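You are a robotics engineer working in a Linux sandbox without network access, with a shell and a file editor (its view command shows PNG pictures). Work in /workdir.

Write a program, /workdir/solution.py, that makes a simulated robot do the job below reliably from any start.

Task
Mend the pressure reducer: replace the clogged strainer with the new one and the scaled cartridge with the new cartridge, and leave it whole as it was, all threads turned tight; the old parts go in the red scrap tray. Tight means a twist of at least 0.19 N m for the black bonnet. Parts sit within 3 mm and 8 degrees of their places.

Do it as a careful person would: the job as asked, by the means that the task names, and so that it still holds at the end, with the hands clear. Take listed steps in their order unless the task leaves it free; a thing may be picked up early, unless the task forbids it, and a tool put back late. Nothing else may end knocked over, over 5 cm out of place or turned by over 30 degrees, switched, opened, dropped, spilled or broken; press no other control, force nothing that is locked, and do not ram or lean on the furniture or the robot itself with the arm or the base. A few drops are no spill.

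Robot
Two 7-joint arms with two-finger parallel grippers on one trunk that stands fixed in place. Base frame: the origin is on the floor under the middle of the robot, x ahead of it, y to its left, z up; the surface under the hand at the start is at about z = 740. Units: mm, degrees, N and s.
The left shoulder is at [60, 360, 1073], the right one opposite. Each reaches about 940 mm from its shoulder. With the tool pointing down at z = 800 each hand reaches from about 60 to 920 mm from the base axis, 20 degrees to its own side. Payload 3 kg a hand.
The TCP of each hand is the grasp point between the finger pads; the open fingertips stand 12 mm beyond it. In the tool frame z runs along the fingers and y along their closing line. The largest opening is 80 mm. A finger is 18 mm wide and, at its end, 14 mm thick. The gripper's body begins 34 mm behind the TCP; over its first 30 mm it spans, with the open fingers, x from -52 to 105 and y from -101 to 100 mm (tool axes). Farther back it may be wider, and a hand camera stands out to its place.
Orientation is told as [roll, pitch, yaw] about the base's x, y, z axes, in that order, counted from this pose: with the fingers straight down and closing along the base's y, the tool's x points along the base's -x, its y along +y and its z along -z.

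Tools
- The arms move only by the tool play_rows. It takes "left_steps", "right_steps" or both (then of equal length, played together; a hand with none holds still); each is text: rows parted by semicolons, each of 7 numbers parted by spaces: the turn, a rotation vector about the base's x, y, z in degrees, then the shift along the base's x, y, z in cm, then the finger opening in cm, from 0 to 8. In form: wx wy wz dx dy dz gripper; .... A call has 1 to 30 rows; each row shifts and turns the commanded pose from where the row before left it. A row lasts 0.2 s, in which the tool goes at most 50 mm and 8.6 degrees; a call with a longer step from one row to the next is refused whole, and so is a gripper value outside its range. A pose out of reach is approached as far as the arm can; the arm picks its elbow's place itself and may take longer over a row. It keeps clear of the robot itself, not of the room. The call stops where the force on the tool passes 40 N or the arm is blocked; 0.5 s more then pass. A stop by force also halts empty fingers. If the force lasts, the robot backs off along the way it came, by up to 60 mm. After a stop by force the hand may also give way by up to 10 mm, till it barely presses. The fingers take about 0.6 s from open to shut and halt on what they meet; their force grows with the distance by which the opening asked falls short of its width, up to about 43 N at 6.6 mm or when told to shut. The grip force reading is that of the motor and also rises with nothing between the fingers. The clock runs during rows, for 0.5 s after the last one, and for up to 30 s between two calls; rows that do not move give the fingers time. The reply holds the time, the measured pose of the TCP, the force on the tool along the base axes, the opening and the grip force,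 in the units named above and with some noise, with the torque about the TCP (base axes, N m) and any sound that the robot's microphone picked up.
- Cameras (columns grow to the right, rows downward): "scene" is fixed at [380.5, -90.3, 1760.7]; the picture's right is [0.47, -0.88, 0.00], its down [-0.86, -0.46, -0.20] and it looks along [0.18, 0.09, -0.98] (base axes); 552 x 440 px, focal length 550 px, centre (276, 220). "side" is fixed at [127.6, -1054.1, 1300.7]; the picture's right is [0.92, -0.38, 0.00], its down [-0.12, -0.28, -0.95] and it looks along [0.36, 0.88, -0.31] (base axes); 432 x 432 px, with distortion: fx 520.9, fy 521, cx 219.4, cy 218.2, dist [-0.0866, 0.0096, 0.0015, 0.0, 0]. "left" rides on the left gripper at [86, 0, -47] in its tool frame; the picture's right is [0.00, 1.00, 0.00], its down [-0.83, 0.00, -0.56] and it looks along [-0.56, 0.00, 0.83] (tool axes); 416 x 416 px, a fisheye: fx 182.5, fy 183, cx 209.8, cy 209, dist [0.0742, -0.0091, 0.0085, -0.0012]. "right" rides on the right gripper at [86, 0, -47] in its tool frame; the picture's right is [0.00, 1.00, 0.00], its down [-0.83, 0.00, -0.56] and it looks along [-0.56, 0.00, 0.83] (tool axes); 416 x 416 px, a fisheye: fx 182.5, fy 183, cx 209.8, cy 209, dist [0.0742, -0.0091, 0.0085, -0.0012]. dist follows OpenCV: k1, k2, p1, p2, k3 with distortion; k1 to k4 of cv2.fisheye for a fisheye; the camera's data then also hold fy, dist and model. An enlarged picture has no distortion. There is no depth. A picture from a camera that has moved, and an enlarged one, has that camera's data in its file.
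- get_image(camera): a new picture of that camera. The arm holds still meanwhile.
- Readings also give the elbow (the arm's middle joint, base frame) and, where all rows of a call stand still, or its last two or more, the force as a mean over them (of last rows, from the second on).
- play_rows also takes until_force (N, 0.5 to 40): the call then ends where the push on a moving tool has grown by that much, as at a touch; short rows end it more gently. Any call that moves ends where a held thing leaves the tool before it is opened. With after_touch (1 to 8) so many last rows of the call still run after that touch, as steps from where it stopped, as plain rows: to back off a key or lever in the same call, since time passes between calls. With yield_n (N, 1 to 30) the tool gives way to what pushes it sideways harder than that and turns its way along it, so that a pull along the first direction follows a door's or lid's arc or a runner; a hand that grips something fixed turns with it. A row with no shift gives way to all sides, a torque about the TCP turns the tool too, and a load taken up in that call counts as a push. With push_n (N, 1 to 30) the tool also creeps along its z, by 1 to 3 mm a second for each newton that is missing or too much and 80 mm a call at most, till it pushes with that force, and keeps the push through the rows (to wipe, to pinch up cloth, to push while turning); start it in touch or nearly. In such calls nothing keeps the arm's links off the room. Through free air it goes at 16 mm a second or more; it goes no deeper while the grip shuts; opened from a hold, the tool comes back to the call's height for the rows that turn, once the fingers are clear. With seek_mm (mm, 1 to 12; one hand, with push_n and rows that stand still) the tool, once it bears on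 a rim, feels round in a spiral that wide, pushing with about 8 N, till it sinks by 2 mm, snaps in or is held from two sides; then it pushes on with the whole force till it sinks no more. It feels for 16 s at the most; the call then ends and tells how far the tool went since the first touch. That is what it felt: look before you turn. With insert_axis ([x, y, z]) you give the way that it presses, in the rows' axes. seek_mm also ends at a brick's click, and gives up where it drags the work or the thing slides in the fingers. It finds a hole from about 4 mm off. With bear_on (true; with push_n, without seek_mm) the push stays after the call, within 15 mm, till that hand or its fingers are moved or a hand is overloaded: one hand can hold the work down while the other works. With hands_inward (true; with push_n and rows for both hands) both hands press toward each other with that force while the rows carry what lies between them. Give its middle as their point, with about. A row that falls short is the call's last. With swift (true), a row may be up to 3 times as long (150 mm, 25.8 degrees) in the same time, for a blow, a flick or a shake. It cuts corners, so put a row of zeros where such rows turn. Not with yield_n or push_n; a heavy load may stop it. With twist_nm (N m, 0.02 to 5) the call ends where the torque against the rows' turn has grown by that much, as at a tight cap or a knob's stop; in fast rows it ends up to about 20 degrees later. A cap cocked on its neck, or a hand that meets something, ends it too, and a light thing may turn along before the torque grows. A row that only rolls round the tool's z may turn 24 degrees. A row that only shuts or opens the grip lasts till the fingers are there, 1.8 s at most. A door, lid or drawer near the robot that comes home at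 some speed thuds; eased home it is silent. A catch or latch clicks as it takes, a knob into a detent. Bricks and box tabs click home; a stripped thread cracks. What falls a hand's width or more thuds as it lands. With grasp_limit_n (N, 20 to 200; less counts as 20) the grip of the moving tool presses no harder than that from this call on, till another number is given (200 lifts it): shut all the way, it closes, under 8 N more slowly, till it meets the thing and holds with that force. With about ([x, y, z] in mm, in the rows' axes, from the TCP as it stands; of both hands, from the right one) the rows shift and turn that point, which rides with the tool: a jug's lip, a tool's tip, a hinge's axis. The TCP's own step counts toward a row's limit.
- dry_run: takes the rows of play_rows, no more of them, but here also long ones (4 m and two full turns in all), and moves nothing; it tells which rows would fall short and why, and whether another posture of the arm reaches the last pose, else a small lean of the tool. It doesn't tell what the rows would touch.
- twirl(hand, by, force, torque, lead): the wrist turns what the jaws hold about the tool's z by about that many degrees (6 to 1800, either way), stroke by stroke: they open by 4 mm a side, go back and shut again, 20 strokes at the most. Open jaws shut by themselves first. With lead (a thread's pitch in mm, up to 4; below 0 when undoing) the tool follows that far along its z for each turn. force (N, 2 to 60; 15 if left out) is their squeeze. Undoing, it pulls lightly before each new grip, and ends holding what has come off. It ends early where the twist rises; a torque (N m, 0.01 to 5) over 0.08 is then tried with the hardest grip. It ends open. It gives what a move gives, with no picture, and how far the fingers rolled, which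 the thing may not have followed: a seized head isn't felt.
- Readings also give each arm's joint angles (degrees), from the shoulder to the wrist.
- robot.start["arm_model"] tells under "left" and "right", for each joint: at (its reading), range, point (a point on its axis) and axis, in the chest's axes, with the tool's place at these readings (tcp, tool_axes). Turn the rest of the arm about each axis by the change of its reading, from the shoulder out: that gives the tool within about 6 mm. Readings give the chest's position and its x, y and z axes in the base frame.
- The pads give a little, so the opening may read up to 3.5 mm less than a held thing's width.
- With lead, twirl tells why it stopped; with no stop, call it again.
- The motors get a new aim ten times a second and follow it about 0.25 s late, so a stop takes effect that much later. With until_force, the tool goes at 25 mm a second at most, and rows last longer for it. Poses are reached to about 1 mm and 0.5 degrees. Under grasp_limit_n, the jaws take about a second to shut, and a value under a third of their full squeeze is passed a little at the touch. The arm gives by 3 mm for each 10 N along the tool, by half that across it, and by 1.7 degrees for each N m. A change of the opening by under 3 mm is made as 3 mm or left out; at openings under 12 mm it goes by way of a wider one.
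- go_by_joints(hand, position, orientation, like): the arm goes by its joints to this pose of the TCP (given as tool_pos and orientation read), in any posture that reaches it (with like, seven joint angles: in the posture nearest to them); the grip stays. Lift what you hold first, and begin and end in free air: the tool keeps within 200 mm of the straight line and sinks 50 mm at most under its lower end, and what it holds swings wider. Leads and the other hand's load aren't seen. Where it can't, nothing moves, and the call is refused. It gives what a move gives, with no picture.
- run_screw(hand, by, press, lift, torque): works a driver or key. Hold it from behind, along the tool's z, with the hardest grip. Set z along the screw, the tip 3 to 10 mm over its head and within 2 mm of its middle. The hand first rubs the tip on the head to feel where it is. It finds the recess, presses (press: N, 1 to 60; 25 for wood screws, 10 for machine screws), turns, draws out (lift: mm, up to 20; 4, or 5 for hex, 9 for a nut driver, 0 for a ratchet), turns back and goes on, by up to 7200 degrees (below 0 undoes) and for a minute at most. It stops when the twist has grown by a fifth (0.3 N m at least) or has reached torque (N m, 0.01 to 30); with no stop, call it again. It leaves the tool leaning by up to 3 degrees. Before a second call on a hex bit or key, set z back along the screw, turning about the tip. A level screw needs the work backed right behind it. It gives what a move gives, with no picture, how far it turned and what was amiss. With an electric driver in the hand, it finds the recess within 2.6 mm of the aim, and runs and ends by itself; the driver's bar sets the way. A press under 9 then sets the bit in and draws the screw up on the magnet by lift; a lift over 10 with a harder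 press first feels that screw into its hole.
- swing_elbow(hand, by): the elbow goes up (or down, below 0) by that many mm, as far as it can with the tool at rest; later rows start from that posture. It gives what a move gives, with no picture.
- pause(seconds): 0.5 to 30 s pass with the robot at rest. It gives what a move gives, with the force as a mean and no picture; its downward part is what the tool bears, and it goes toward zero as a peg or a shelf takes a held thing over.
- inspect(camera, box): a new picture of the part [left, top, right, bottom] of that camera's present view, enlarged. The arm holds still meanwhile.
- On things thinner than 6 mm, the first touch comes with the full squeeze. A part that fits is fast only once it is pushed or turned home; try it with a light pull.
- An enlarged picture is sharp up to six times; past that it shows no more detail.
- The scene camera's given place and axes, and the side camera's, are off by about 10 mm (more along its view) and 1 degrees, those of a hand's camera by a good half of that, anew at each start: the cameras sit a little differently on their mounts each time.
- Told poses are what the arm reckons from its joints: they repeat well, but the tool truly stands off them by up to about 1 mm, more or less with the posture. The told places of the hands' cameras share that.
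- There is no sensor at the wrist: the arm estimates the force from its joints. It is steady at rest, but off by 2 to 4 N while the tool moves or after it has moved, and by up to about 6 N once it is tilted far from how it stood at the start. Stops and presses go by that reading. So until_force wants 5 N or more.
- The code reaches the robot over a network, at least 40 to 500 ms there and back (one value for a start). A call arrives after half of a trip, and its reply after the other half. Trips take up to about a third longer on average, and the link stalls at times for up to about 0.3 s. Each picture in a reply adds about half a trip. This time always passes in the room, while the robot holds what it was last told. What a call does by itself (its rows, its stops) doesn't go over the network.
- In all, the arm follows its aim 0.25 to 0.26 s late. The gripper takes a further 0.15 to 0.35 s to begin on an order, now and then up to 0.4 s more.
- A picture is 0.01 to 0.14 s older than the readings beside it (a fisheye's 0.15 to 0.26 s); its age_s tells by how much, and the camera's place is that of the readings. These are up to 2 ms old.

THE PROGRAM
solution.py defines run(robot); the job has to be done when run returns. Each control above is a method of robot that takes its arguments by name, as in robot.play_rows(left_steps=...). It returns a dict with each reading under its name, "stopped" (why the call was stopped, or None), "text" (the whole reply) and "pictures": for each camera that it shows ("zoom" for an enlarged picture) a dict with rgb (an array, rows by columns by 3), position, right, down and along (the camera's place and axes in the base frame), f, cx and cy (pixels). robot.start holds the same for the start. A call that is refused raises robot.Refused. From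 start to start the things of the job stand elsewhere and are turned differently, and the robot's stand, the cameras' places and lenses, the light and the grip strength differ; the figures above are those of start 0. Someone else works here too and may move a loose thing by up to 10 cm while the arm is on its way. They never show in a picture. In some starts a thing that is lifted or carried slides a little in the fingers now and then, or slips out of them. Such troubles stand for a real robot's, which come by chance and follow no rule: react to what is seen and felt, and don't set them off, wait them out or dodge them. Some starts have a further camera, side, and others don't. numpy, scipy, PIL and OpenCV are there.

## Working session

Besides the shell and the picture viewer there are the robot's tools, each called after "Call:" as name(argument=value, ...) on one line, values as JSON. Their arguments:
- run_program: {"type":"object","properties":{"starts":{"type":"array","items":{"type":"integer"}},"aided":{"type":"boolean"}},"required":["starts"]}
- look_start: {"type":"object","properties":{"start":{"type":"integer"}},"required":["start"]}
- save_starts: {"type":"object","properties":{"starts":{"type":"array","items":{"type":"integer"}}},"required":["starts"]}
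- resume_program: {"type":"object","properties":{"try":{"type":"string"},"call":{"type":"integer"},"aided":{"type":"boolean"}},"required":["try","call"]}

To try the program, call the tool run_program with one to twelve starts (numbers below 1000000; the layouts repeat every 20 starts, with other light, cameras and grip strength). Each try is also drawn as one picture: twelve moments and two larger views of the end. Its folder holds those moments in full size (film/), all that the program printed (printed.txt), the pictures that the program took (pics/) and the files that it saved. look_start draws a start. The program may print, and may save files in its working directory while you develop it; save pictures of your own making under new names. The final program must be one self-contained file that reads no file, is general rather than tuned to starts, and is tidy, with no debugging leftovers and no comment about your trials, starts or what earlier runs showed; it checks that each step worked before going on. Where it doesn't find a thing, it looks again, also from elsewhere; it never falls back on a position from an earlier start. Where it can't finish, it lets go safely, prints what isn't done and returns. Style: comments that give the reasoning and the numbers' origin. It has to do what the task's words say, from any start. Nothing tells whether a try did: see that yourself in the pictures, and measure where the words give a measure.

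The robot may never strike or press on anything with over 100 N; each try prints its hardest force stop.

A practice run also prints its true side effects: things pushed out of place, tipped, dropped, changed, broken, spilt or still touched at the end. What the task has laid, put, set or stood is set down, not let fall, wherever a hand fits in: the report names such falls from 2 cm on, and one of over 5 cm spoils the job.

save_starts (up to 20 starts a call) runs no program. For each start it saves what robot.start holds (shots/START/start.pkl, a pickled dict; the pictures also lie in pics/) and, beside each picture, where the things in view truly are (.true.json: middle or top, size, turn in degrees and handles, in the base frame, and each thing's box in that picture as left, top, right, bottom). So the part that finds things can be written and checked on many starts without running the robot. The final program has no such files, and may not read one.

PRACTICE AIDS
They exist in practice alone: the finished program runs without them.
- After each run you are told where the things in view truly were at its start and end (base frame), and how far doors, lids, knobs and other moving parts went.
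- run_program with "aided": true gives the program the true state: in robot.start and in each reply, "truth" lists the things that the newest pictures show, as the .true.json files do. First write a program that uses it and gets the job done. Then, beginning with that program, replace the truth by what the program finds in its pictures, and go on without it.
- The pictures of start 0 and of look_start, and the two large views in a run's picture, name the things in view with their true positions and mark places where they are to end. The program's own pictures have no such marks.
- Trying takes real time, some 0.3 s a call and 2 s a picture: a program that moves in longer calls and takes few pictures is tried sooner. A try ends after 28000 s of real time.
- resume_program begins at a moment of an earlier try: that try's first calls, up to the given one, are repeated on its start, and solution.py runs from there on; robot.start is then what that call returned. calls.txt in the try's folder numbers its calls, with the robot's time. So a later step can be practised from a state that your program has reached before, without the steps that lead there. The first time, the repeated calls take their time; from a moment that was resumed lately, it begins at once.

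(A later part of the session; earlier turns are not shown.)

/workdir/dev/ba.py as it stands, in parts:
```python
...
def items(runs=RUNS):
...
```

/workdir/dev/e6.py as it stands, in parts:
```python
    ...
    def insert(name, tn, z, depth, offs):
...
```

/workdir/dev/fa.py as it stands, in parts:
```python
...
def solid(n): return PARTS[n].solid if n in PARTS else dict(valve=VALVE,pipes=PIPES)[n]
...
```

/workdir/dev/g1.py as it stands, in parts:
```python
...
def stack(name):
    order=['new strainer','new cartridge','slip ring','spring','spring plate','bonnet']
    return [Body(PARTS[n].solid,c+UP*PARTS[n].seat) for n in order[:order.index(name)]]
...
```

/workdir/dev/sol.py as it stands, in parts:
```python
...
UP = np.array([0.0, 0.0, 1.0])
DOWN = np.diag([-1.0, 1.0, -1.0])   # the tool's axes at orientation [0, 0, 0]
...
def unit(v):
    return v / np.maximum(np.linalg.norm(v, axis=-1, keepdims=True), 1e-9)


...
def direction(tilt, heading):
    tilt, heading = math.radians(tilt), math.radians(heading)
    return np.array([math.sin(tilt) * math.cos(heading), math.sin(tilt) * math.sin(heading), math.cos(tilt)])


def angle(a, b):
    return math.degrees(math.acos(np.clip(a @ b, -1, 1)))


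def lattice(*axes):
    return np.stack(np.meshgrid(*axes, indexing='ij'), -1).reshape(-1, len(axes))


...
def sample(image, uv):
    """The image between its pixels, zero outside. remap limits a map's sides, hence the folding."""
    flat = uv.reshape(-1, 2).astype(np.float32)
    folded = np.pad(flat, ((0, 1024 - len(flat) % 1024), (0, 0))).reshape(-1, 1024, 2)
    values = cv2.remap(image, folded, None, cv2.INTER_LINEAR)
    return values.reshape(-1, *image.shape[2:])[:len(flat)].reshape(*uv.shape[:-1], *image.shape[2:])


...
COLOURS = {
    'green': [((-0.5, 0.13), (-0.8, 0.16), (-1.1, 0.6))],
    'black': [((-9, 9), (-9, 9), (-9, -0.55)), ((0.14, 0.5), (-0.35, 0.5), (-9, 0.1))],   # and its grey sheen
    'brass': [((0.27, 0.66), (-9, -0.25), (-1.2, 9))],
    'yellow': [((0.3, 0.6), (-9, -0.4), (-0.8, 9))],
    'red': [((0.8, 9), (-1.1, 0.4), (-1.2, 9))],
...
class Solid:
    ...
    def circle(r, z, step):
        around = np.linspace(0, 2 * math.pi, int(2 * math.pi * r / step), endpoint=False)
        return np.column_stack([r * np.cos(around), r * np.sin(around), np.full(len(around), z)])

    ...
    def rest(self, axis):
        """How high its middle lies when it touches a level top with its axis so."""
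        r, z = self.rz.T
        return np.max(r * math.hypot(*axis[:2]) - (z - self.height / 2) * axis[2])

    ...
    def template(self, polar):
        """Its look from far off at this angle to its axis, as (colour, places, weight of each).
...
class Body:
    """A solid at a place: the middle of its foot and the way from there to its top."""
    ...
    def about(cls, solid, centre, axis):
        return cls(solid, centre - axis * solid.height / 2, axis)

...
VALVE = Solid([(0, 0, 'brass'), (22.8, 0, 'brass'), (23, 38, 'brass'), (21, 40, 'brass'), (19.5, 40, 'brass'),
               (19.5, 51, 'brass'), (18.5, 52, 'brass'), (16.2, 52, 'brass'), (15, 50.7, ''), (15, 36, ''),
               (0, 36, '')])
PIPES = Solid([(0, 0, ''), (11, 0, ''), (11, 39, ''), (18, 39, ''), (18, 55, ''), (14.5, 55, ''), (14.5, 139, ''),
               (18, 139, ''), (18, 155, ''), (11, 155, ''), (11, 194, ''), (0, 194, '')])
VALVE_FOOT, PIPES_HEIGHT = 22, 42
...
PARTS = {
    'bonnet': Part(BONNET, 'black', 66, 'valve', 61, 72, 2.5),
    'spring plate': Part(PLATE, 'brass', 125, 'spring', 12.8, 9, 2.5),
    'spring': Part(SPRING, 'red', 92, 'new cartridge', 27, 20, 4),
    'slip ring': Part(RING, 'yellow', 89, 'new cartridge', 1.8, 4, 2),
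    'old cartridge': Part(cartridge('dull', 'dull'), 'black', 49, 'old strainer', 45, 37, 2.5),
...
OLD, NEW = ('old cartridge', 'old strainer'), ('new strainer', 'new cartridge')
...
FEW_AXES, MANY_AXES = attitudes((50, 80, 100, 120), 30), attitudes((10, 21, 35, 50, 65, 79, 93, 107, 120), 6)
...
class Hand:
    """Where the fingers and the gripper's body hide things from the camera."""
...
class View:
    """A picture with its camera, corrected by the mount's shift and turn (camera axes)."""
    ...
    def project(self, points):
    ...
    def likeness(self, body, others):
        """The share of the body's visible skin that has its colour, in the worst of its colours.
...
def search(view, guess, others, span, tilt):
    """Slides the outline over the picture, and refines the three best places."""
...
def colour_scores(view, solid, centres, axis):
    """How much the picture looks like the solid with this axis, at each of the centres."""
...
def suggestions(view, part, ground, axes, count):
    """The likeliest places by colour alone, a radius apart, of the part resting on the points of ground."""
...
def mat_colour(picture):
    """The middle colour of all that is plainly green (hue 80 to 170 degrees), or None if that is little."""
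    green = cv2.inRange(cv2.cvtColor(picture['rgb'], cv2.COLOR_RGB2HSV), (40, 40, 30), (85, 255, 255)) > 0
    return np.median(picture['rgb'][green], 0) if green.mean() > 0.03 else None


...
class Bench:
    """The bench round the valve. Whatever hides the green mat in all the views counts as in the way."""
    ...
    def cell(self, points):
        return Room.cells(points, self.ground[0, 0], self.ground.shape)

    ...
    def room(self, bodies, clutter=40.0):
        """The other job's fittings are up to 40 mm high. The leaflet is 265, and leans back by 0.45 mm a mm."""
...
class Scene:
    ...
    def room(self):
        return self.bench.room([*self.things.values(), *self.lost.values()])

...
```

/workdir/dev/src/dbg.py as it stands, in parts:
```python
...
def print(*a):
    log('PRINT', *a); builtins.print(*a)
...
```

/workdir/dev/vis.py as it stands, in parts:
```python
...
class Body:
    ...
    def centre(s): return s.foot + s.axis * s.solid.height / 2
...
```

View /workdir/dev/m.png

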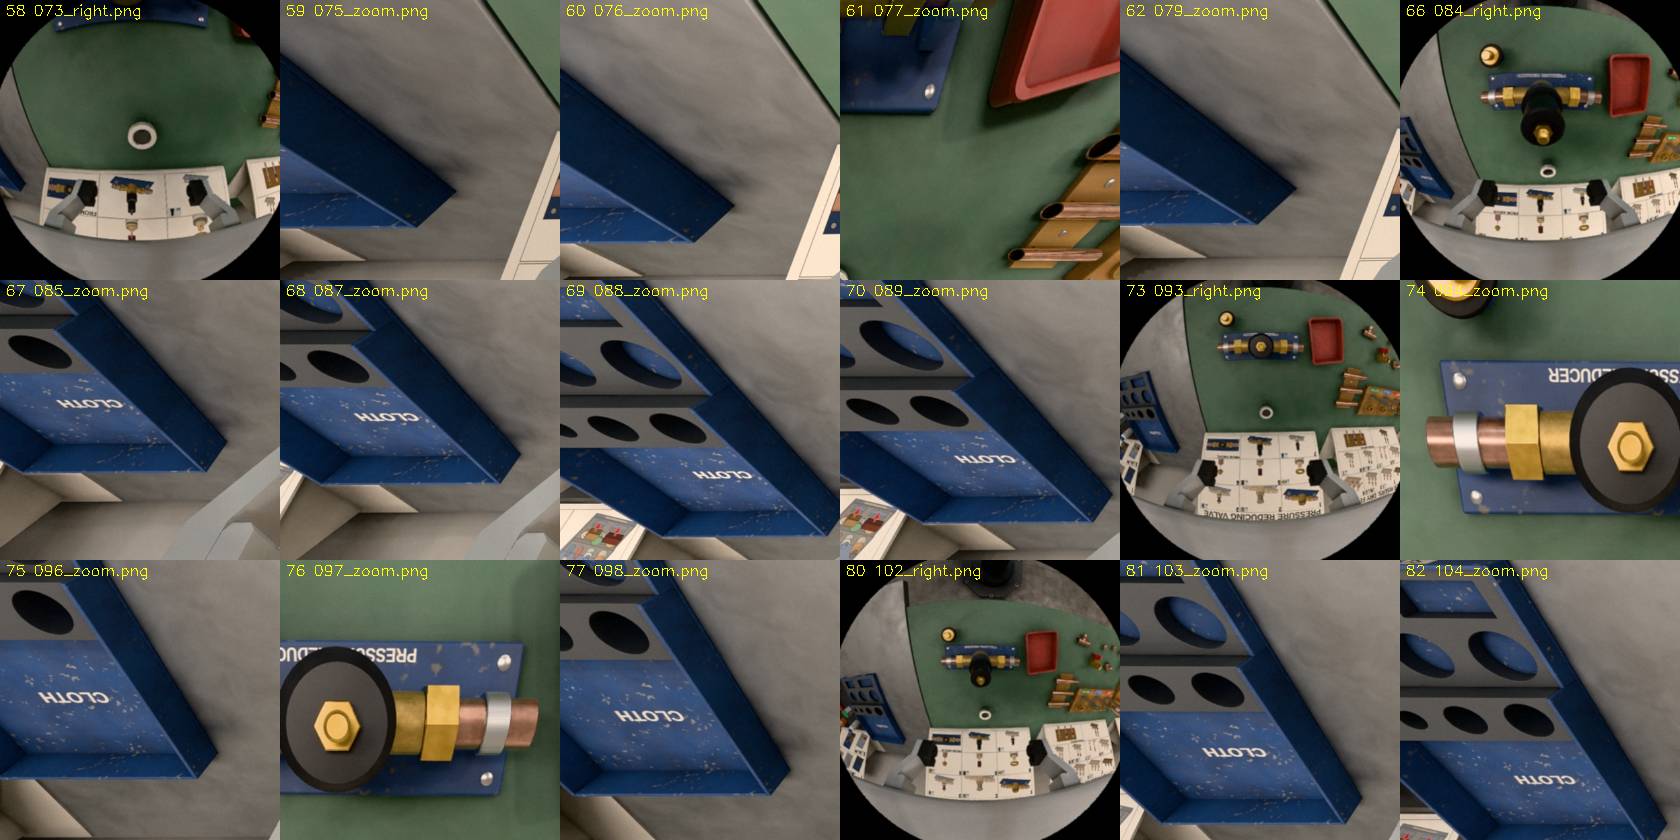

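```bash
cd /workdir/dev && cat > n1.py <<'E'
import sys, json, numpy as np, cv2
sys.path.insert(0,'/workdir/dev')
from sol import *
def load(run,n):
    d=json.load(open(f'/workdir/runs/{run}/pics/{n}.json'))
    d={k:(np.array(v) if isinstance(v,list) else v) for k,v in d.items()}
    d['rgb']=cv2.imread(f'/workdir/runs/{run}/pics/{n}.png')[...,::-1].copy()
    return d
run='054_start3012'
mat=mat_colour(load(run,'066_right')); print(mat)
ims=[]
for n in ('084_right','093_right','102_right','109_right'):
    p=load(run,n)
    v=View(p,np.zeros(6),Hand(np.array([0,0,5000.]),DOWN,80),mat)
    part=PARTS['new cartridge']
    g=lattice(np.arange(445,495,2),np.arange(-190,-135,2),[740.])+UP*part.solid.rest(UP)
    s=colour_scores(v,part.solid,g,UP); k=np.argmax(s); print(n,s[k],g[k])
    c=g[k]
    toward=unit(v.eye-c); pol=10*round(angle(toward,UP)/10)
    along=unit(UP-(toward@UP)*toward); uv=v.project(c)
    ways=np.stack([v.project(c+w)-uv for w in (along,np.cross(toward,along))])
    for colour,places,weight in part.solid.template(pol):
        print('  ',pol,colour,round(weight*len(places),2),sample(v.colour(colour),uv+places@ways).mean().round(2))
    ground=lattice(np.arange(400,800,4),np.arange(-480,310,4),[740.])
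    for axes,cnt in (([UP],4),(FEW_AXES,5)):
        print([(b.centre.round().astype(int).tolist(),round(float(colour_scores(v,part.solid,b.centre[None],b.axis)[0]),2)) for b in suggestions(v,part,ground,axes,cnt)])
    u,w=uv.astype(int); sl=np.s_[max(w-30,0):max(w-30,0)+60,u-30:u+30]
    row=[p['rgb'][sl]]+[np.dstack([v.colour(c)[sl]*255]*3).astype(np.uint8) for c in ('brass','black','blue','white')]
    ims.append(np.hstack([cv2.resize(r,(240,240),interpolation=cv2.INTER_NEAREST) for r in row]))
    top=v.project(c+UP*25).astype(int); print('  top px',p['rgb'][top[1]-1:top[1]+2,top[0]].tolist(), [t[top[1],top[0]].round(2) for t in v.maps['tones']])
cv2.imwrite('m.png',np.vstack(ims)[...,::-1])
E
python n1.py
```

```text
[66. 83. 62.]
084_right 0.5578300468623638 [ 471.  -162.   769.5]
   20 black 0.41 0.72
   20 black -0.29 0.03
   20 blue 0.15 0.17
   20 blue -0.11 0.0
   20 brass 0.44 0.56
[([536, -120, 770], 0.55), ([600, -88, 770], 0.5), ([472, -160, 770], 0.49), ([536, -140, 770], 0.41)]
[([796, -452, 761], 0.63), ([728, -460, 761], 0.61), ([704, -452, 761], 0.61), ([768, -456, 761], 0.61), ([748, -456, 761], 0.61)]
  top px [[251, 208, 152], [249, 207, 152], [247, 205, 152]] [np.float32(0.39), np.float32(-0.03), np.float32(1.26)]
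093_right 0.4835895113646984 [ 471.  -162.   769.5]
   20 black 0.41 0.67
   20 black -0.29 0.05
   20 blue 0.15 0.0
   20 blue -0.11 0.0
   20 brass 0.44 0.51
[([540, -124, 770], 0.62), ([540, -52, 770], 0.61), ([540, -88, 770], 0.54), ([540, -32, 770], 0.49)]
[([540, -124, 770], 0.62), ([540, -52, 770], 0.61), ([688, -464, 761], 0.58), ([796, -460, 761], 0.58), ([744, -456, 761], 0.57)]
  top px [[223, 180, 117], [223, 181, 120], [223, 183, 124]] [np.float32(0.41), np.float32(-0.13), np.float32(1.16)]
102_right 0.5942763909697533 [ 471.  -162.   769.5]
   10 black 0.48 0.64
   10 black -0.33 0.28
   10 brass 0.52 0.73
[([592, -88, 770], 0.65), ([532, -124, 770], 0.59), ([472, -164, 770], 0.53), ([536, -36, 770], 0.47)]
[([592, -88, 770], 0.65), ([732, -456, 761], 0.61), ([696, -468, 761], 0.6), ([532, -124, 770], 0.59), ([716, -468, 761], 0.59)]
  top px [[231, 185, 115], [230, 183, 112], [231, 184, 111]] [np.float32(0.43), np.float32(-0.2), np.float32(1.19)]
109_right 0.6454712859704159 [ 467.  -160.   769.5]
   40 black 0.33 0.52
   40 black -0.23 0.06
   40 blue 0.29 0.61
   40 blue -0.2 0.0
   40 brass 0.38 0.82
   40 brass -0.26 0.0
[([468, -160, 770], 0.63), ([552, -176, 770], 0.45), ([652, 172, 770], 0.43), ([520, 280, 770], 0.43)]
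[([468, -160, 770], 0.63), ([796, -456, 761], 0.62), ([736, -480, 761], 0.61), ([688, -464, 761], 0.61), ([748, -456, 761], 0.61)]
  top px [[221, 176, 104], [229, 184, 111], [225, 180, 106]] [np.float32(0.43), np.float32(-0.23), np.float32(1.17)]
```

View /workdir/dev/m.png

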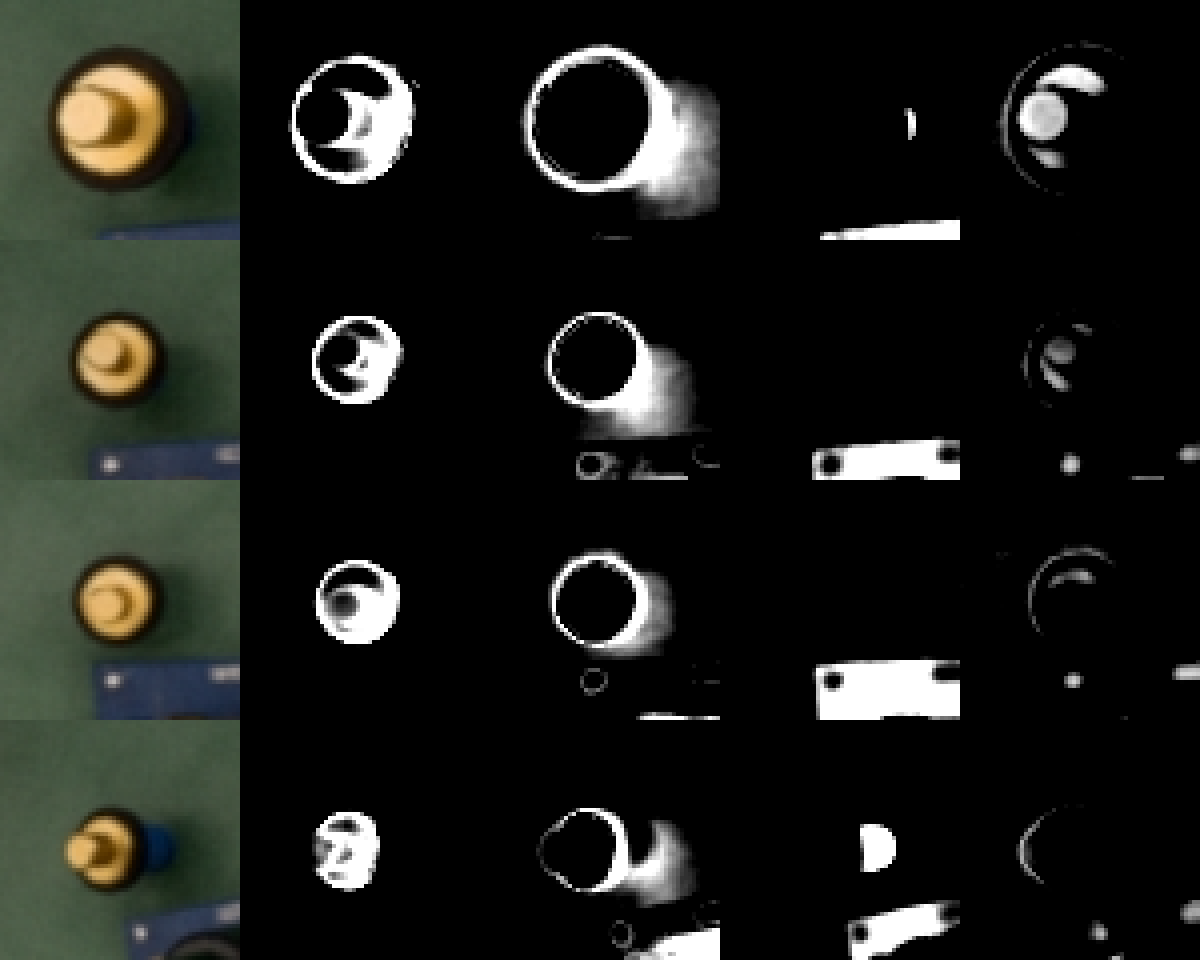

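```bash
cd /workdir && ls shots | tr '\n' ' '; ls shots/0 shots/0/pics 2>/dev/null; python - <<'E'
import json,glob
f=sorted(glob.glob('/workdir/shots/12/**/*scene*.true.json',recursive=True))[0]
print(f, json.dumps(json.load(open(f)))[:600])
E
ls runs | wc -l; nproc
```

```text
0 1 10 11 12 13 14 15 16 17 18 19 2 3 4 5 6 7 8 9 shots/0:
pics
start.pkl

shots/0/pics:
000_left.json
000_left.png
000_left.true.json
000_right.json
000_right.png
000_right.true.json
000_scene.json
000_scene.png
000_scene.true.json
000_side.json
000_side.png
000_side.true.json
/workdir/shots/12/pics/000_scene.true.json {"time_s": 0.0, "things": [{"name": "new strainer", "centre": [717.0, -67.0, 759.0], "size": [37.0, 37.0, 39.0], "yaw": 91.0, "tilt": 0, "foot_top_z": [740.0, 779.0], "box": [264, 128, 284, 151]}, {"name": "new cartridge", "centre": [469.0, -162.0, 769.0], "size": [37.0, 37.0, 59.0], "yaw": -175.0, "tilt": 0, "foot_top_z": [740.0, 799.0], "box": [320, 250, 341, 271]}, {"name": "black bonnet", "centre": [535.0, -85.0, 857.0], "size": [49.0, 49.0, 102.0], "yaw": -90.0, "tilt": 0, "foot_top_z": [806.0, 908.0], "box": [273, 200, 302, 236]}, {"name": "scrap", "top": [507.0, 86.0, 744.0], "size": [7
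235
2
```

```bash
cd /workdir/dev && cat > n2.py <<'E'
import sys, json, glob, pickle, numpy as np, cv2
from sol import *
import sol
def load(f):
    d=json.load(open(f))
    d={k:(np.array(v) if isinstance(v,list) else v) for k,v in d.items()}
    d['rgb']=cv2.imread(f[:-5]+'.png')[...,::-1].copy()
    return d
truth={}
for s in range(20):
    t={}
    for f in glob.glob(f'/workdir/shots/{s}/pics/*.true.json'):
        for th in json.load(open(f))['things']:
            if 'centre' in th: t[th['name']]=np.array(th['centre'])
    truth[s]=t
cases={}
for d in sorted(glob.glob('/workdir/runs/0[345]*_start*')):
    s=int(d.split('start')[1]); t=truth[s%20]
    if s in cases or not all(k in t for k in ('new cartridge','new strainer','black bonnet')): continue
    fs=[f for f in sorted(glob.glob(d+'/pics/0[4-7]*_right.json'))]
    vs={}
    for f in fs:
        j=json.load(open(f)); p=np.array(j['position'])-t['black bonnet']
        if abs(j['position'][2]-1086)<6 and j['along'][0]>0.5:
            for k,x in enumerate((0,-86)):
                if abs(p[0]-x)<6 and abs(p[1])<6: vs.setdefault(k,f)
    if len(vs)==2: cases[s]=(t,[load(vs[0]),load(vs[1])])
print(len(cases)); pickle.dump(cases,open('n2.pkl','wb'))
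E
python n2.py; cat > n3.py <<'E'
import pickle, sol, sys, collections
from sol import *
cases=pickle.load(open('n2.pkl','rb'))
base=list(COLOURS['brass'])
for label,extra in (('old',[]),('glare',[((0.3,0.66),(-9,0.05),(0.8,9))])):
    sol.COLOURS['brass']=base+extra
    res=collections.defaultdict(list)
    for s,(t,pics) in cases.items():
        mat=mat_colour(pics[0]); c=t['black bonnet']*[1,1,0]+[0,0,740]
        ground=c+lattice(np.arange(-140,260,4),np.arange(-400,400,4),[0.])
        for k,p in enumerate(pics):
            v=View(p,np.zeros(6),Hand(np.array([0,0,5000.]),DOWN,80),mat)
            for name in NEW:
                if label!='old' and 'strainer' in name: continue
                part=PARTS[name]
                bs=suggestions(v,part,ground,[UP],6)
                r=next((i for i,b in enumerate(bs) if math.dist(b.centre,t[name])<20),9)
                sc=[float(colour_scores(v,part.solid,b.centre[None],UP)[0]) for b in bs]
                res[name,k].append((r,s,round(sc[r],2) if r<9 else 0,round(max(x for i,x in enumerate(sc+[0]) if i!=r),2)))
    for key,rs in res.items():
        print(label,key,sorted(collections.Counter(r[0] for r in rs).items()),'median',np.median([r[2] for r in rs]),np.median([r[3] for r in rs]),sorted([r for r in rs if r[0]>0],reverse=True)[:8])
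E
time python n3.py
```

```text
89
old ('new strainer', 0) [(0, 78), (1, 2), (2, 2), (9, 7)] median 0.86 0.77 [(9, 3015, 0, 0.77), (9, 3000, 0, 0.88), (9, 2375, 0, 0.76), (9, 1255, 0, 0.76), (9, 235, 0, 0.78), (9, 116, 0, 0.82), (9, 115, 0, 0.77), (2, 206, 0.77, 0.8)]
old ('new cartridge', 0) [(0, 69), (1, 7), (2, 5), (3, 5), (4, 3)] median 0.69 0.62 [(4, 2372, 0.41, 0.61), (4, 2364, 0.43, 0.64), (4, 107, 0.5, 0.64), (3, 3012, 0.47, 0.63), (3, 2374, 0.48, 0.61), (3, 2367, 0.46, 0.63), (3, 1252, 0.44, 0.6), (3, 212, 0.44, 0.62)]
old ('new strainer', 1) [(0, 69), (1, 1), (2, 8), (9, 11)] median 0.85 0.76 [(9, 3015, 0, 0.76), (9, 3004, 0, 0.76), (9, 3000, 0, 0.83), (9, 2375, 0, 0.76), (9, 2366, 0, 0.76), (9, 2364, 0, 0.76), (9, 1255, 0, 0.76), (9, 1246, 0, 0.78)]
old ('new cartridge', 1) [(0, 59), (1, 12), (2, 5), (3, 2), (4, 5), (5, 6)] median 0.68 0.62 [(5, 3007, 0.36, 0.57), (5, 3004, 0.39, 0.65), (5, 2372, 0.4, 0.54), (5, 2367, 0.35, 0.61), (5, 1247, 0.39, 0.54), (5, 107, 0.36, 0.59), (4, 2379, 0.39, 0.68), (4, 2364, 0.42, 0.63)]
glare ('new cartridge', 0) [(0, 81), (1, 2), (2, 6)] median 0.7 0.62 [(2, 3006, 0.61, 0.61), (2, 2367, 0.55, 0.63), (2, 2364, 0.6, 0.64), (2, 1245, 0.63, 0.64), (2, 227, 0.57, 0.6), (2, 107, 0.64, 0.65), (1, 3005, 0.63, 0.65), (1, 2372, 0.61, 0.61)]
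glare ('new cartridge', 1) [(0, 71), (1, 16), (2, 1), (5, 1)] median 0.69 0.63 [(5, 2367, 0.38, 0.61), (2, 2372, 0.52, 0.54), (1, 3011, 0.65, 0.66), (1, 3006, 0.62, 0.65), (1, 3004, 0.6, 0.65), (1, 2379, 0.64, 0.68), (1, 2374, 0.6, 0.63), (1, 2369, 0.54, 0.57)]
real	0m22.656s
user	0m22.758s
sys	0m1.846s
```

```bash
cd /workdir/dev && cat > n4.py <<'E'
import pickle
from sol import *
cases=pickle.load(open('n2.pkl','rb'))
ims=[]
for s,k in ((3015,0),(3000,0),(116,0),(3004,1),(2366,1),(206,0)):
    t,pics=cases[s]; p=pics[k]; mat=mat_colour(pics[0]); c=t['black bonnet']*[1,1,0]+[0,0,740]
    v=View(p,np.zeros(6),Hand(np.array([0,0,5000.]),DOWN,80),mat)
    ground=c+lattice(np.arange(-140,260,4),np.arange(-400,400,4),[0.])
    im=p['rgb'][...,::-1].copy()
    cv2.circle(im,tuple(int(x) for x in v.project(t['new strainer'])),16,(255,0,255),1)
    for i,b in enumerate(suggestions(v,PARTS['new strainer'],ground,[UP],6)):
        cv2.putText(im,str(i),tuple(int(x) for x in v.project(b.centre)),0,0.5,(0,255,255),1)
    cv2.putText(im,str(s),(5,15),0,0.5,(0,255,255),1); ims.append(im)
cv2.imwrite('m.png',np.vstack([np.hstack(ims[:3]),np.hstack(ims[3:])]))
E
python n4.py
```

```text
(no output)
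```

View /workdir/dev/m.png

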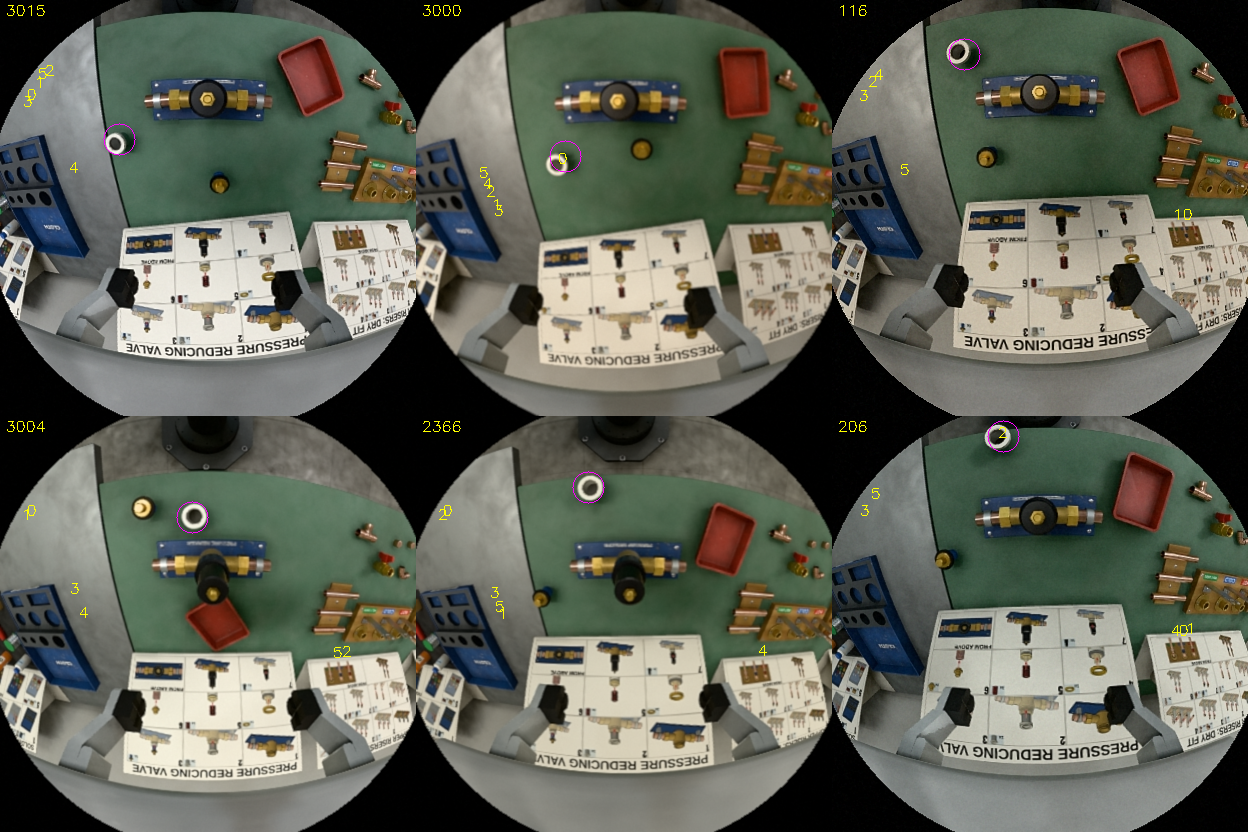

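```bash
cd /workdir/dev && cp src/p1.py p1_v8.py && cp src/p2.py p2_v10.py && cat > n5.py <<'E'
import pickle, sol, sys, collections
from sol import *
cases=pickle.load(open('n2.pkl','rb'))
base=list(COLOURS['brass'])
for label,extra in (('old',[]),('glare',[((0.3,0.66),(-9,0.05),(0.8,9))])):
    sol.COLOURS['brass']=base+extra
    res=collections.defaultdict(list)
    for s,(t,pics) in cases.items():
        mat=mat_colour(pics[0]); c=t['black bonnet']*[1,1,0]+[0,0,740]
        vs=[View(p,np.zeros(6),Hand(np.array([0,0,5000.]),DOWN,80),mat) for p in pics]
        bench=Bench(c,vs[::-1])
        ground=bench.ground.copy(); ground[...,2]=bench.room([],clutter=0).grown[...,0]
        ground=ground[bench.mat&(ground[...,2]<750)]
        things=[Body(PARTS[n].solid,c+UP*PARTS[n].seat) for n in ('bonnet',)]+[Body(VALVE,c+UP*VALVE_FOOT),Body.about(PIPES,c+UP*PIPES_HEIGHT,direction(90,bench.pipe_heading))]
        for k,v in enumerate(vs):
            for name in NEW:
                if label!='old' and 'strainer' in name: continue
                part=PARTS[name]
                bs=suggestions(v,part,ground,[UP],6)
                r=next((i for i,b in enumerate(bs) if math.dist(b.centre,t[name])<25),9)
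                sc=[float(colour_scores(v,part.solid,b.centre[None],UP)[0]) for b in bs]
                lk=round(float(v.likeness(bs[r],things) or 0),2) if r<9 else None
                res[name,k].append((r,s,round(sc[r],2) if r<9 else 0,round(max(x for i,x in enumerate(sc+[0]) if i!=r),2),lk))
    for key,rs in res.items():
        print(label,key,sorted(collections.Counter(r[0] for r in rs).items()),'median',np.median([r[2] for r in rs]),np.median([r[3] for r in rs]),sorted([r for r in rs if r[0]>0],reverse=True)[:5],'low likeness',sorted((r[4],r[1]) for r in rs if r[4] is not None)[:5])
E
time python n5.py
```

```text
old ('new strainer', 0) [(0, 84), (9, 5)] median 0.86 0.74 [(9, 3015, 0, 0.72, None), (9, 2375, 0, 0.75, None), (9, 1255, 0, 0.75, None), (9, 235, 0, 0.76, None), (9, 115, 0, 0.76, None)] low likeness [(0.66, 2371), (0.72, 111), (0.74, 203), (0.75, 116), (0.75, 3001)]
old ('new cartridge', 0) [(0, 69), (1, 8), (2, 6), (3, 4), (4, 2)] median 0.69 0.61 [(4, 2372, 0.41, 0.61, 0.0), (4, 1252, 0.44, 0.6, 0.0), (3, 3012, 0.47, 0.62, 0.56), (3, 2374, 0.48, 0.61, 0.41), (3, 2364, 0.43, 0.63, 0.22)] low likeness [(0.0, 107), (0.0, 238), (0.0, 1247), (0.0, 1252), (0.0, 1258)]
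old ('new strainer', 1) [(0, 73), (1, 6), (2, 5), (9, 5)] median 0.85 0.75 [(9, 3015, 0, 0.71, None), (9, 2375, 0, 0.71, None), (9, 1255, 0, 0.71, None), (9, 115, 0, 0.73, None), (9, 111, 0, 0.78, None)] low likeness [(0.62, 3010), (0.69, 3001), (0.7, 214), (0.71, 1252), (0.71, 2369)]
old ('new cartridge', 1) [(0, 60), (1, 13), (2, 3), (3, 4), (4, 4), (5, 5)] median 0.68 0.62 [(5, 3007, 0.36, 0.54, 0.37), (5, 3004, 0.39, 0.65, 0.42), (5, 2372, 0.4, 0.54, 0.43), (5, 2367, 0.35, 0.61, 0.29), (5, 107, 0.36, 0.55, 0.31)] low likeness [(0.0, 2364), (0.04, 204), (0.2, 100), (0.21, 1240), (0.22, 227)]
glare ('new cartridge', 0) [(0, 81), (1, 5), (2, 3)] median 0.7 0.61 [(2, 2367, 0.55, 0.62, 0.59), (2, 2364, 0.6, 0.63, 0.54), (2, 107, 0.64, 0.65, 0.0), (1, 3006, 0.61, 0.61, 0.5), (1, 3005, 0.63, 0.65, 0.58)] low likeness [(0.0, 107), (0.0, 238), (0.0, 1247), (0.0, 1252), (0.0, 1258)]
glare ('new cartridge', 1) [(0, 71), (1, 15), (2, 1), (3, 1), (5, 1)] median 0.69 0.63 [(5, 2367, 0.38, 0.61, 0.36), (3, 2372, 0.52, 0.54, 0.43), (2, 227, 0.54, 0.58, 0.46), (1, 3011, 0.65, 0.66, 0.39), (1, 3006, 0.62, 0.65, 0.46)] low likeness [(0.0, 2364), (0.04, 204), (0.04, 3004), (0.2, 100), (0.21, 1240)]
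real	0m30.144s
user	0m27.995s
sys	0m0.925s
```

```bash
cd /workdir/dev && cat > n6.py <<'E'
import glob, json, collections, sys
out=[]
for d in sorted(glob.glob('/workdir/runs/'+sys.argv[1]+'_start*')):
    calls=[l.split() for l in open(d+'/calls.txt') if l[0].isdigit()]
    names=[c[3] for c in calls]
    # first run of >= 12 play_rows in a row is the unscrewing
    k=next((i for i in range(len(names)) if names[i:i+14]==['play_rows']*14),None)
    if k: out.append((names[:k].count('get_image'),names[:k].count('inspect'),float(calls[k][1]),d.split('/')[-1]))
print(sorted(collections.Counter(o[0] for o in out).items())); print(sorted(out,reverse=True)[:14])
E
python n6.py '0[345]?'; cat > n7.py <<'E'
import pickle
from sol import *
cases=pickle.load(open('n2.pkl','rb'))
ims=[]
for s,k in ((3015,0),(115,1),(111,1)):
    t,pics=cases[s]; mat=mat_colour(pics[0]); c=t['black bonnet']*[1,1,0]+[0,0,740]
    vs=[View(p,np.zeros(6),Hand(np.array([0,0,5000.]),DOWN,80),mat) for p in pics]; v=vs[k]
    bench=Bench(c,vs[::-1])
    ground=bench.ground.copy(); ground[...,2]=bench.room([],clutter=0).grown[...,0]
    ground=ground[bench.mat&(ground[...,2]<750)]
    part=PARTS['new strainer']
    g=t['new strainer']+lattice(np.arange(-24,25,2),np.arange(-24,25,2),[0]); sc=colour_scores(v,part.solid,g,UP); cc=g[np.argmax(sc)]
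    print(s,sc.max(),cc,bench.mat[bench.cell(cc)],ground[:,1].min())
    toward=unit(v.eye-cc); pol=10*round(angle(toward,UP)/10)
    along=unit(UP-(toward@UP)*toward); uv=v.project(cc)
    ways=np.stack([v.project(cc+w)-uv for w in (along,np.cross(toward,along))])
    for colour,places,weight in part.solid.template(pol):
        print('  ',pol,colour,round(weight*len(places),2),sample(v.colour(colour),uv+places@ways).mean().round(2))
    im=v.picture['rgb'][...,::-1].copy()
    for i,b in enumerate(suggestions(v,part,ground,[UP],6)):
        cv2.putText(im,str(i),tuple(int(x) for x in v.project(b.centre)),0,0.5,(0,255,255),1)
    ims.append(np.vstack([im,np.dstack([v.colour('white')*255]*3).astype(np.uint8)]))
cv2.imwrite('m.png',np.hstack(ims))
E
python n7.py
```

```text
[(10, 10), (11, 63), (12, 47), (13, 10), (14, 1), (15, 2), (20, 1)]
[(20, 49, 231.2, '031_start203'), (15, 42, 214.1, '048_start2378'), (15, 39, 211.6, '054_start3012'), (14, 36, 175.8, '053_start3009'), (13, 38, 194.5, '049_start3002'), (13, 38, 190.0, '031_start212'), (13, 38, 182.6, '053_start3002'), (13, 37, 227.3, '036_start1242'), (13, 37, 210.8, '036_start1248'), (13, 36, 188.1, '049_start3009'), (13, 36, 177.9, '050_start3009'), (13, 34, 187.7, '041_start1248'), (13, 33, 170.6, '031_start202'), (13, 32, 143.0, '038_start1254')]
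3015 0.5972461700439453 [ 606. -159.  759.] True -193.0
   30 dull 0.36 0.69
   30 white 0.64 0.94
   30 white -0.45 0.57
115 0.661578506231308 [ 606. -149.  759.] True -177.0
   30 dull 0.36 0.84
   30 white 0.64 0.99
   30 white -0.45 0.61
111 0.6666408944875002 [689.  20. 759.] True -285.0
   40 dull 0.42 0.37
   40 white 0.58 0.9
   40 white -0.41 0.03
```

View /workdir/dev/m.png

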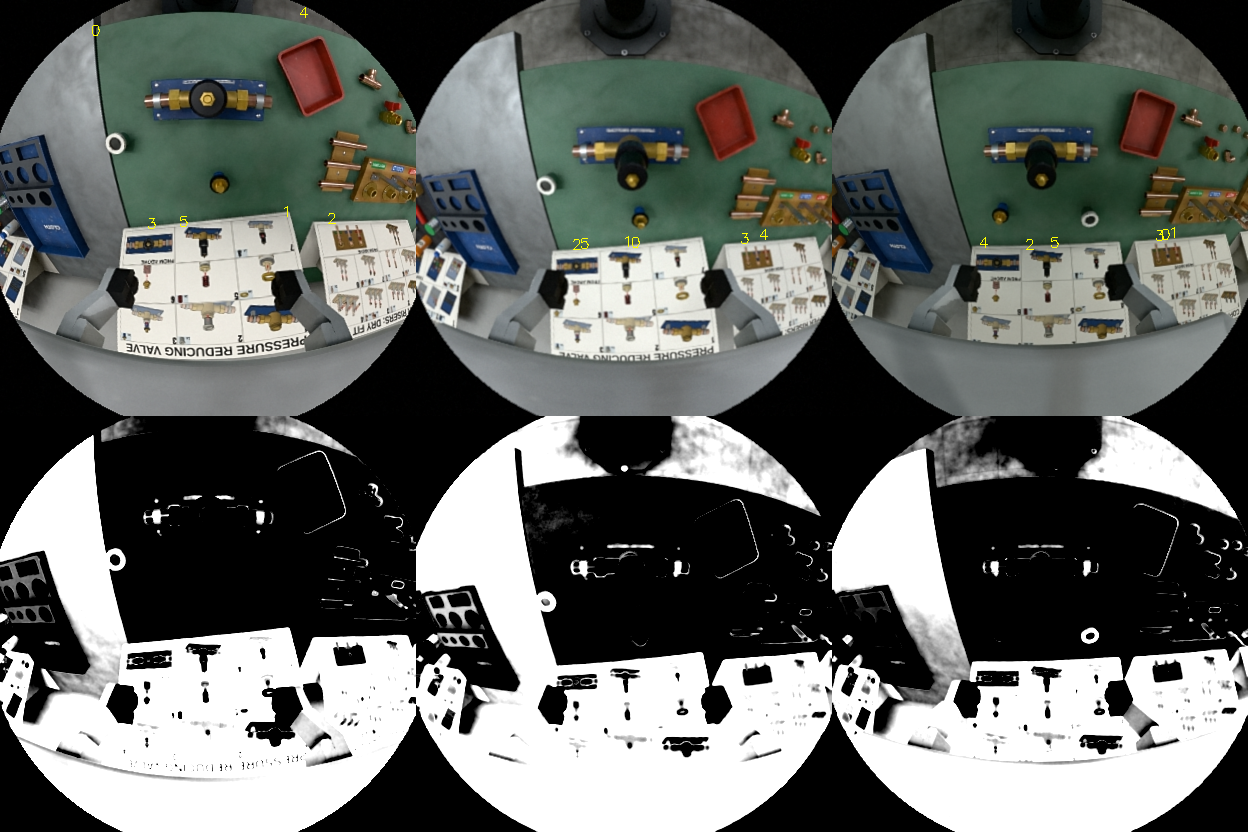

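```bash
cd /workdir/dev && cat > n8.py <<'E'
import pickle, sol, sys, collections, time
from sol import *
cases=pickle.load(open('n2.pkl','rb'))
sol.COLOURS['brass']=list(COLOURS['brass'][:1])+[((0.3,0.66),(-9,0.05),(0.8,9))]
res=collections.defaultdict(list); T=[]
for s,(t,pics) in cases.items():
    mat=mat_colour(pics[0]); c=t['black bonnet']*[1,1,0]+[0,0,740]
    vs=[View(p,np.zeros(6),Hand(np.array([0,0,5000.]),DOWN,80),mat) for p in pics]
    bench=Bench(c,vs[::-1])
    ground=bench.ground.copy(); ground[...,2]=bench.room([],clutter=0).grown[...,0]
    ground=ground[bench.mat&(ground[...,2]<750)]
    things=[Body(PARTS[n].solid,c+UP*PARTS[n].seat) for n in ('bonnet',)]+[Body(VALVE,c+UP*VALVE_FOOT),Body.about(PIPES,c+UP*PIPES_HEIGHT,direction(90,bench.pipe_heading))]
    for k,v in enumerate(vs):
        for name in NEW:
            part=PARTS[name]; t0=time.time()
            bs=suggestions(v,part,ground,[UP],24)
            r0=next((i for i,b in enumerate(bs) if math.dist(b.centre,t[name])<25),99)
            fs=sorted((search(v,b,things,np.diag([6,6,2.]),0.01) for b in bs),key=lambda f:-f[1]); T.append(time.time()-t0)
            r=next((i for i,(b,_) in enumerate(fs) if math.dist(b.centre,t[name])<25),99)
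            res[name,k].append((r,s,r0,round(float(fs[r][1]),2) if r<99 else 0,round(float(max(f[1] for i,f in enumerate(fs) if i!=r)),2),round(float(v.likeness(fs[r][0],things) or 0),2) if r<99 else 0))
print(np.mean(T))
for key,rs in res.items():
    print(key,sorted(collections.Counter(r[0] for r in rs).items()),'colour rank max',sorted(r[2] for r in rs)[-6:],'median',np.median([r[3] for r in rs]),np.median([r[4] for r in rs]),sorted([r for r in rs if r[0]>0],reverse=True)[:5],'low likeness',sorted((r[5],r[1]) for r in rs)[:6])
E
time python n8.py
```

```text
1.3490260678730654
('new strainer', 0) [(0, 89)] colour rank max [0, 8, 17, 17, 21, 23] median 0.65 0.18 [] low likeness [(0.45, 116), (0.51, 108), (0.55, 111), (0.55, 3001), (0.57, 1256), (0.59, 3015)]
('new cartridge', 0) [(0, 83), (1, 6)] colour rank max [1, 1, 1, 2, 2, 2] median 0.65 0.35 [(1, 3001, 0, 0.66, 0.7, 0.63), (1, 2376, 0, 0.55, 0.55, 0.52), (1, 2363, 0, 0.56, 0.71, 0.64), (1, 1253, 0, 0.67, 0.75, 0.44), (1, 1247, 0, 0.71, 0.71, 0.0)] low likeness [(0.0, 107), (0.0, 1247), (0.0, 1252), (0.0, 2372), (0.0, 3007), (0.31, 1242)]
('new strainer', 1) [(0, 88), (99, 1)] colour rank max [2, 13, 15, 21, 23, 99] median 0.64 0.21 [(99, 3015, 99, 0, 0.2, 0)] low likeness [(0, 3015), (0.46, 111), (0.67, 1252), (0.67, 3001), (0.7, 1249), (0.71, 212)]
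('new cartridge', 1) [(0, 76), (1, 12), (2, 1)] colour rank max [1, 1, 1, 2, 3, 5] median 0.59 0.42 [(2, 3006, 1, 0.49, 0.69, 0.48), (1, 3014, 0, 0.65, 0.72, 0.61), (1, 3005, 0, 0.46, 0.6, 0.59), (1, 3001, 0, 0.59, 0.68, 0.6), (1, 2379, 1, 0.64, 0.71, 0.41)] low likeness [(0.0, 2364), (0.03, 3004), (0.09, 204), (0.15, 100), (0.22, 2360), (0.27, 1244)]
real	8m7.358s
user	8m6.021s
sys	0m0.297s
```

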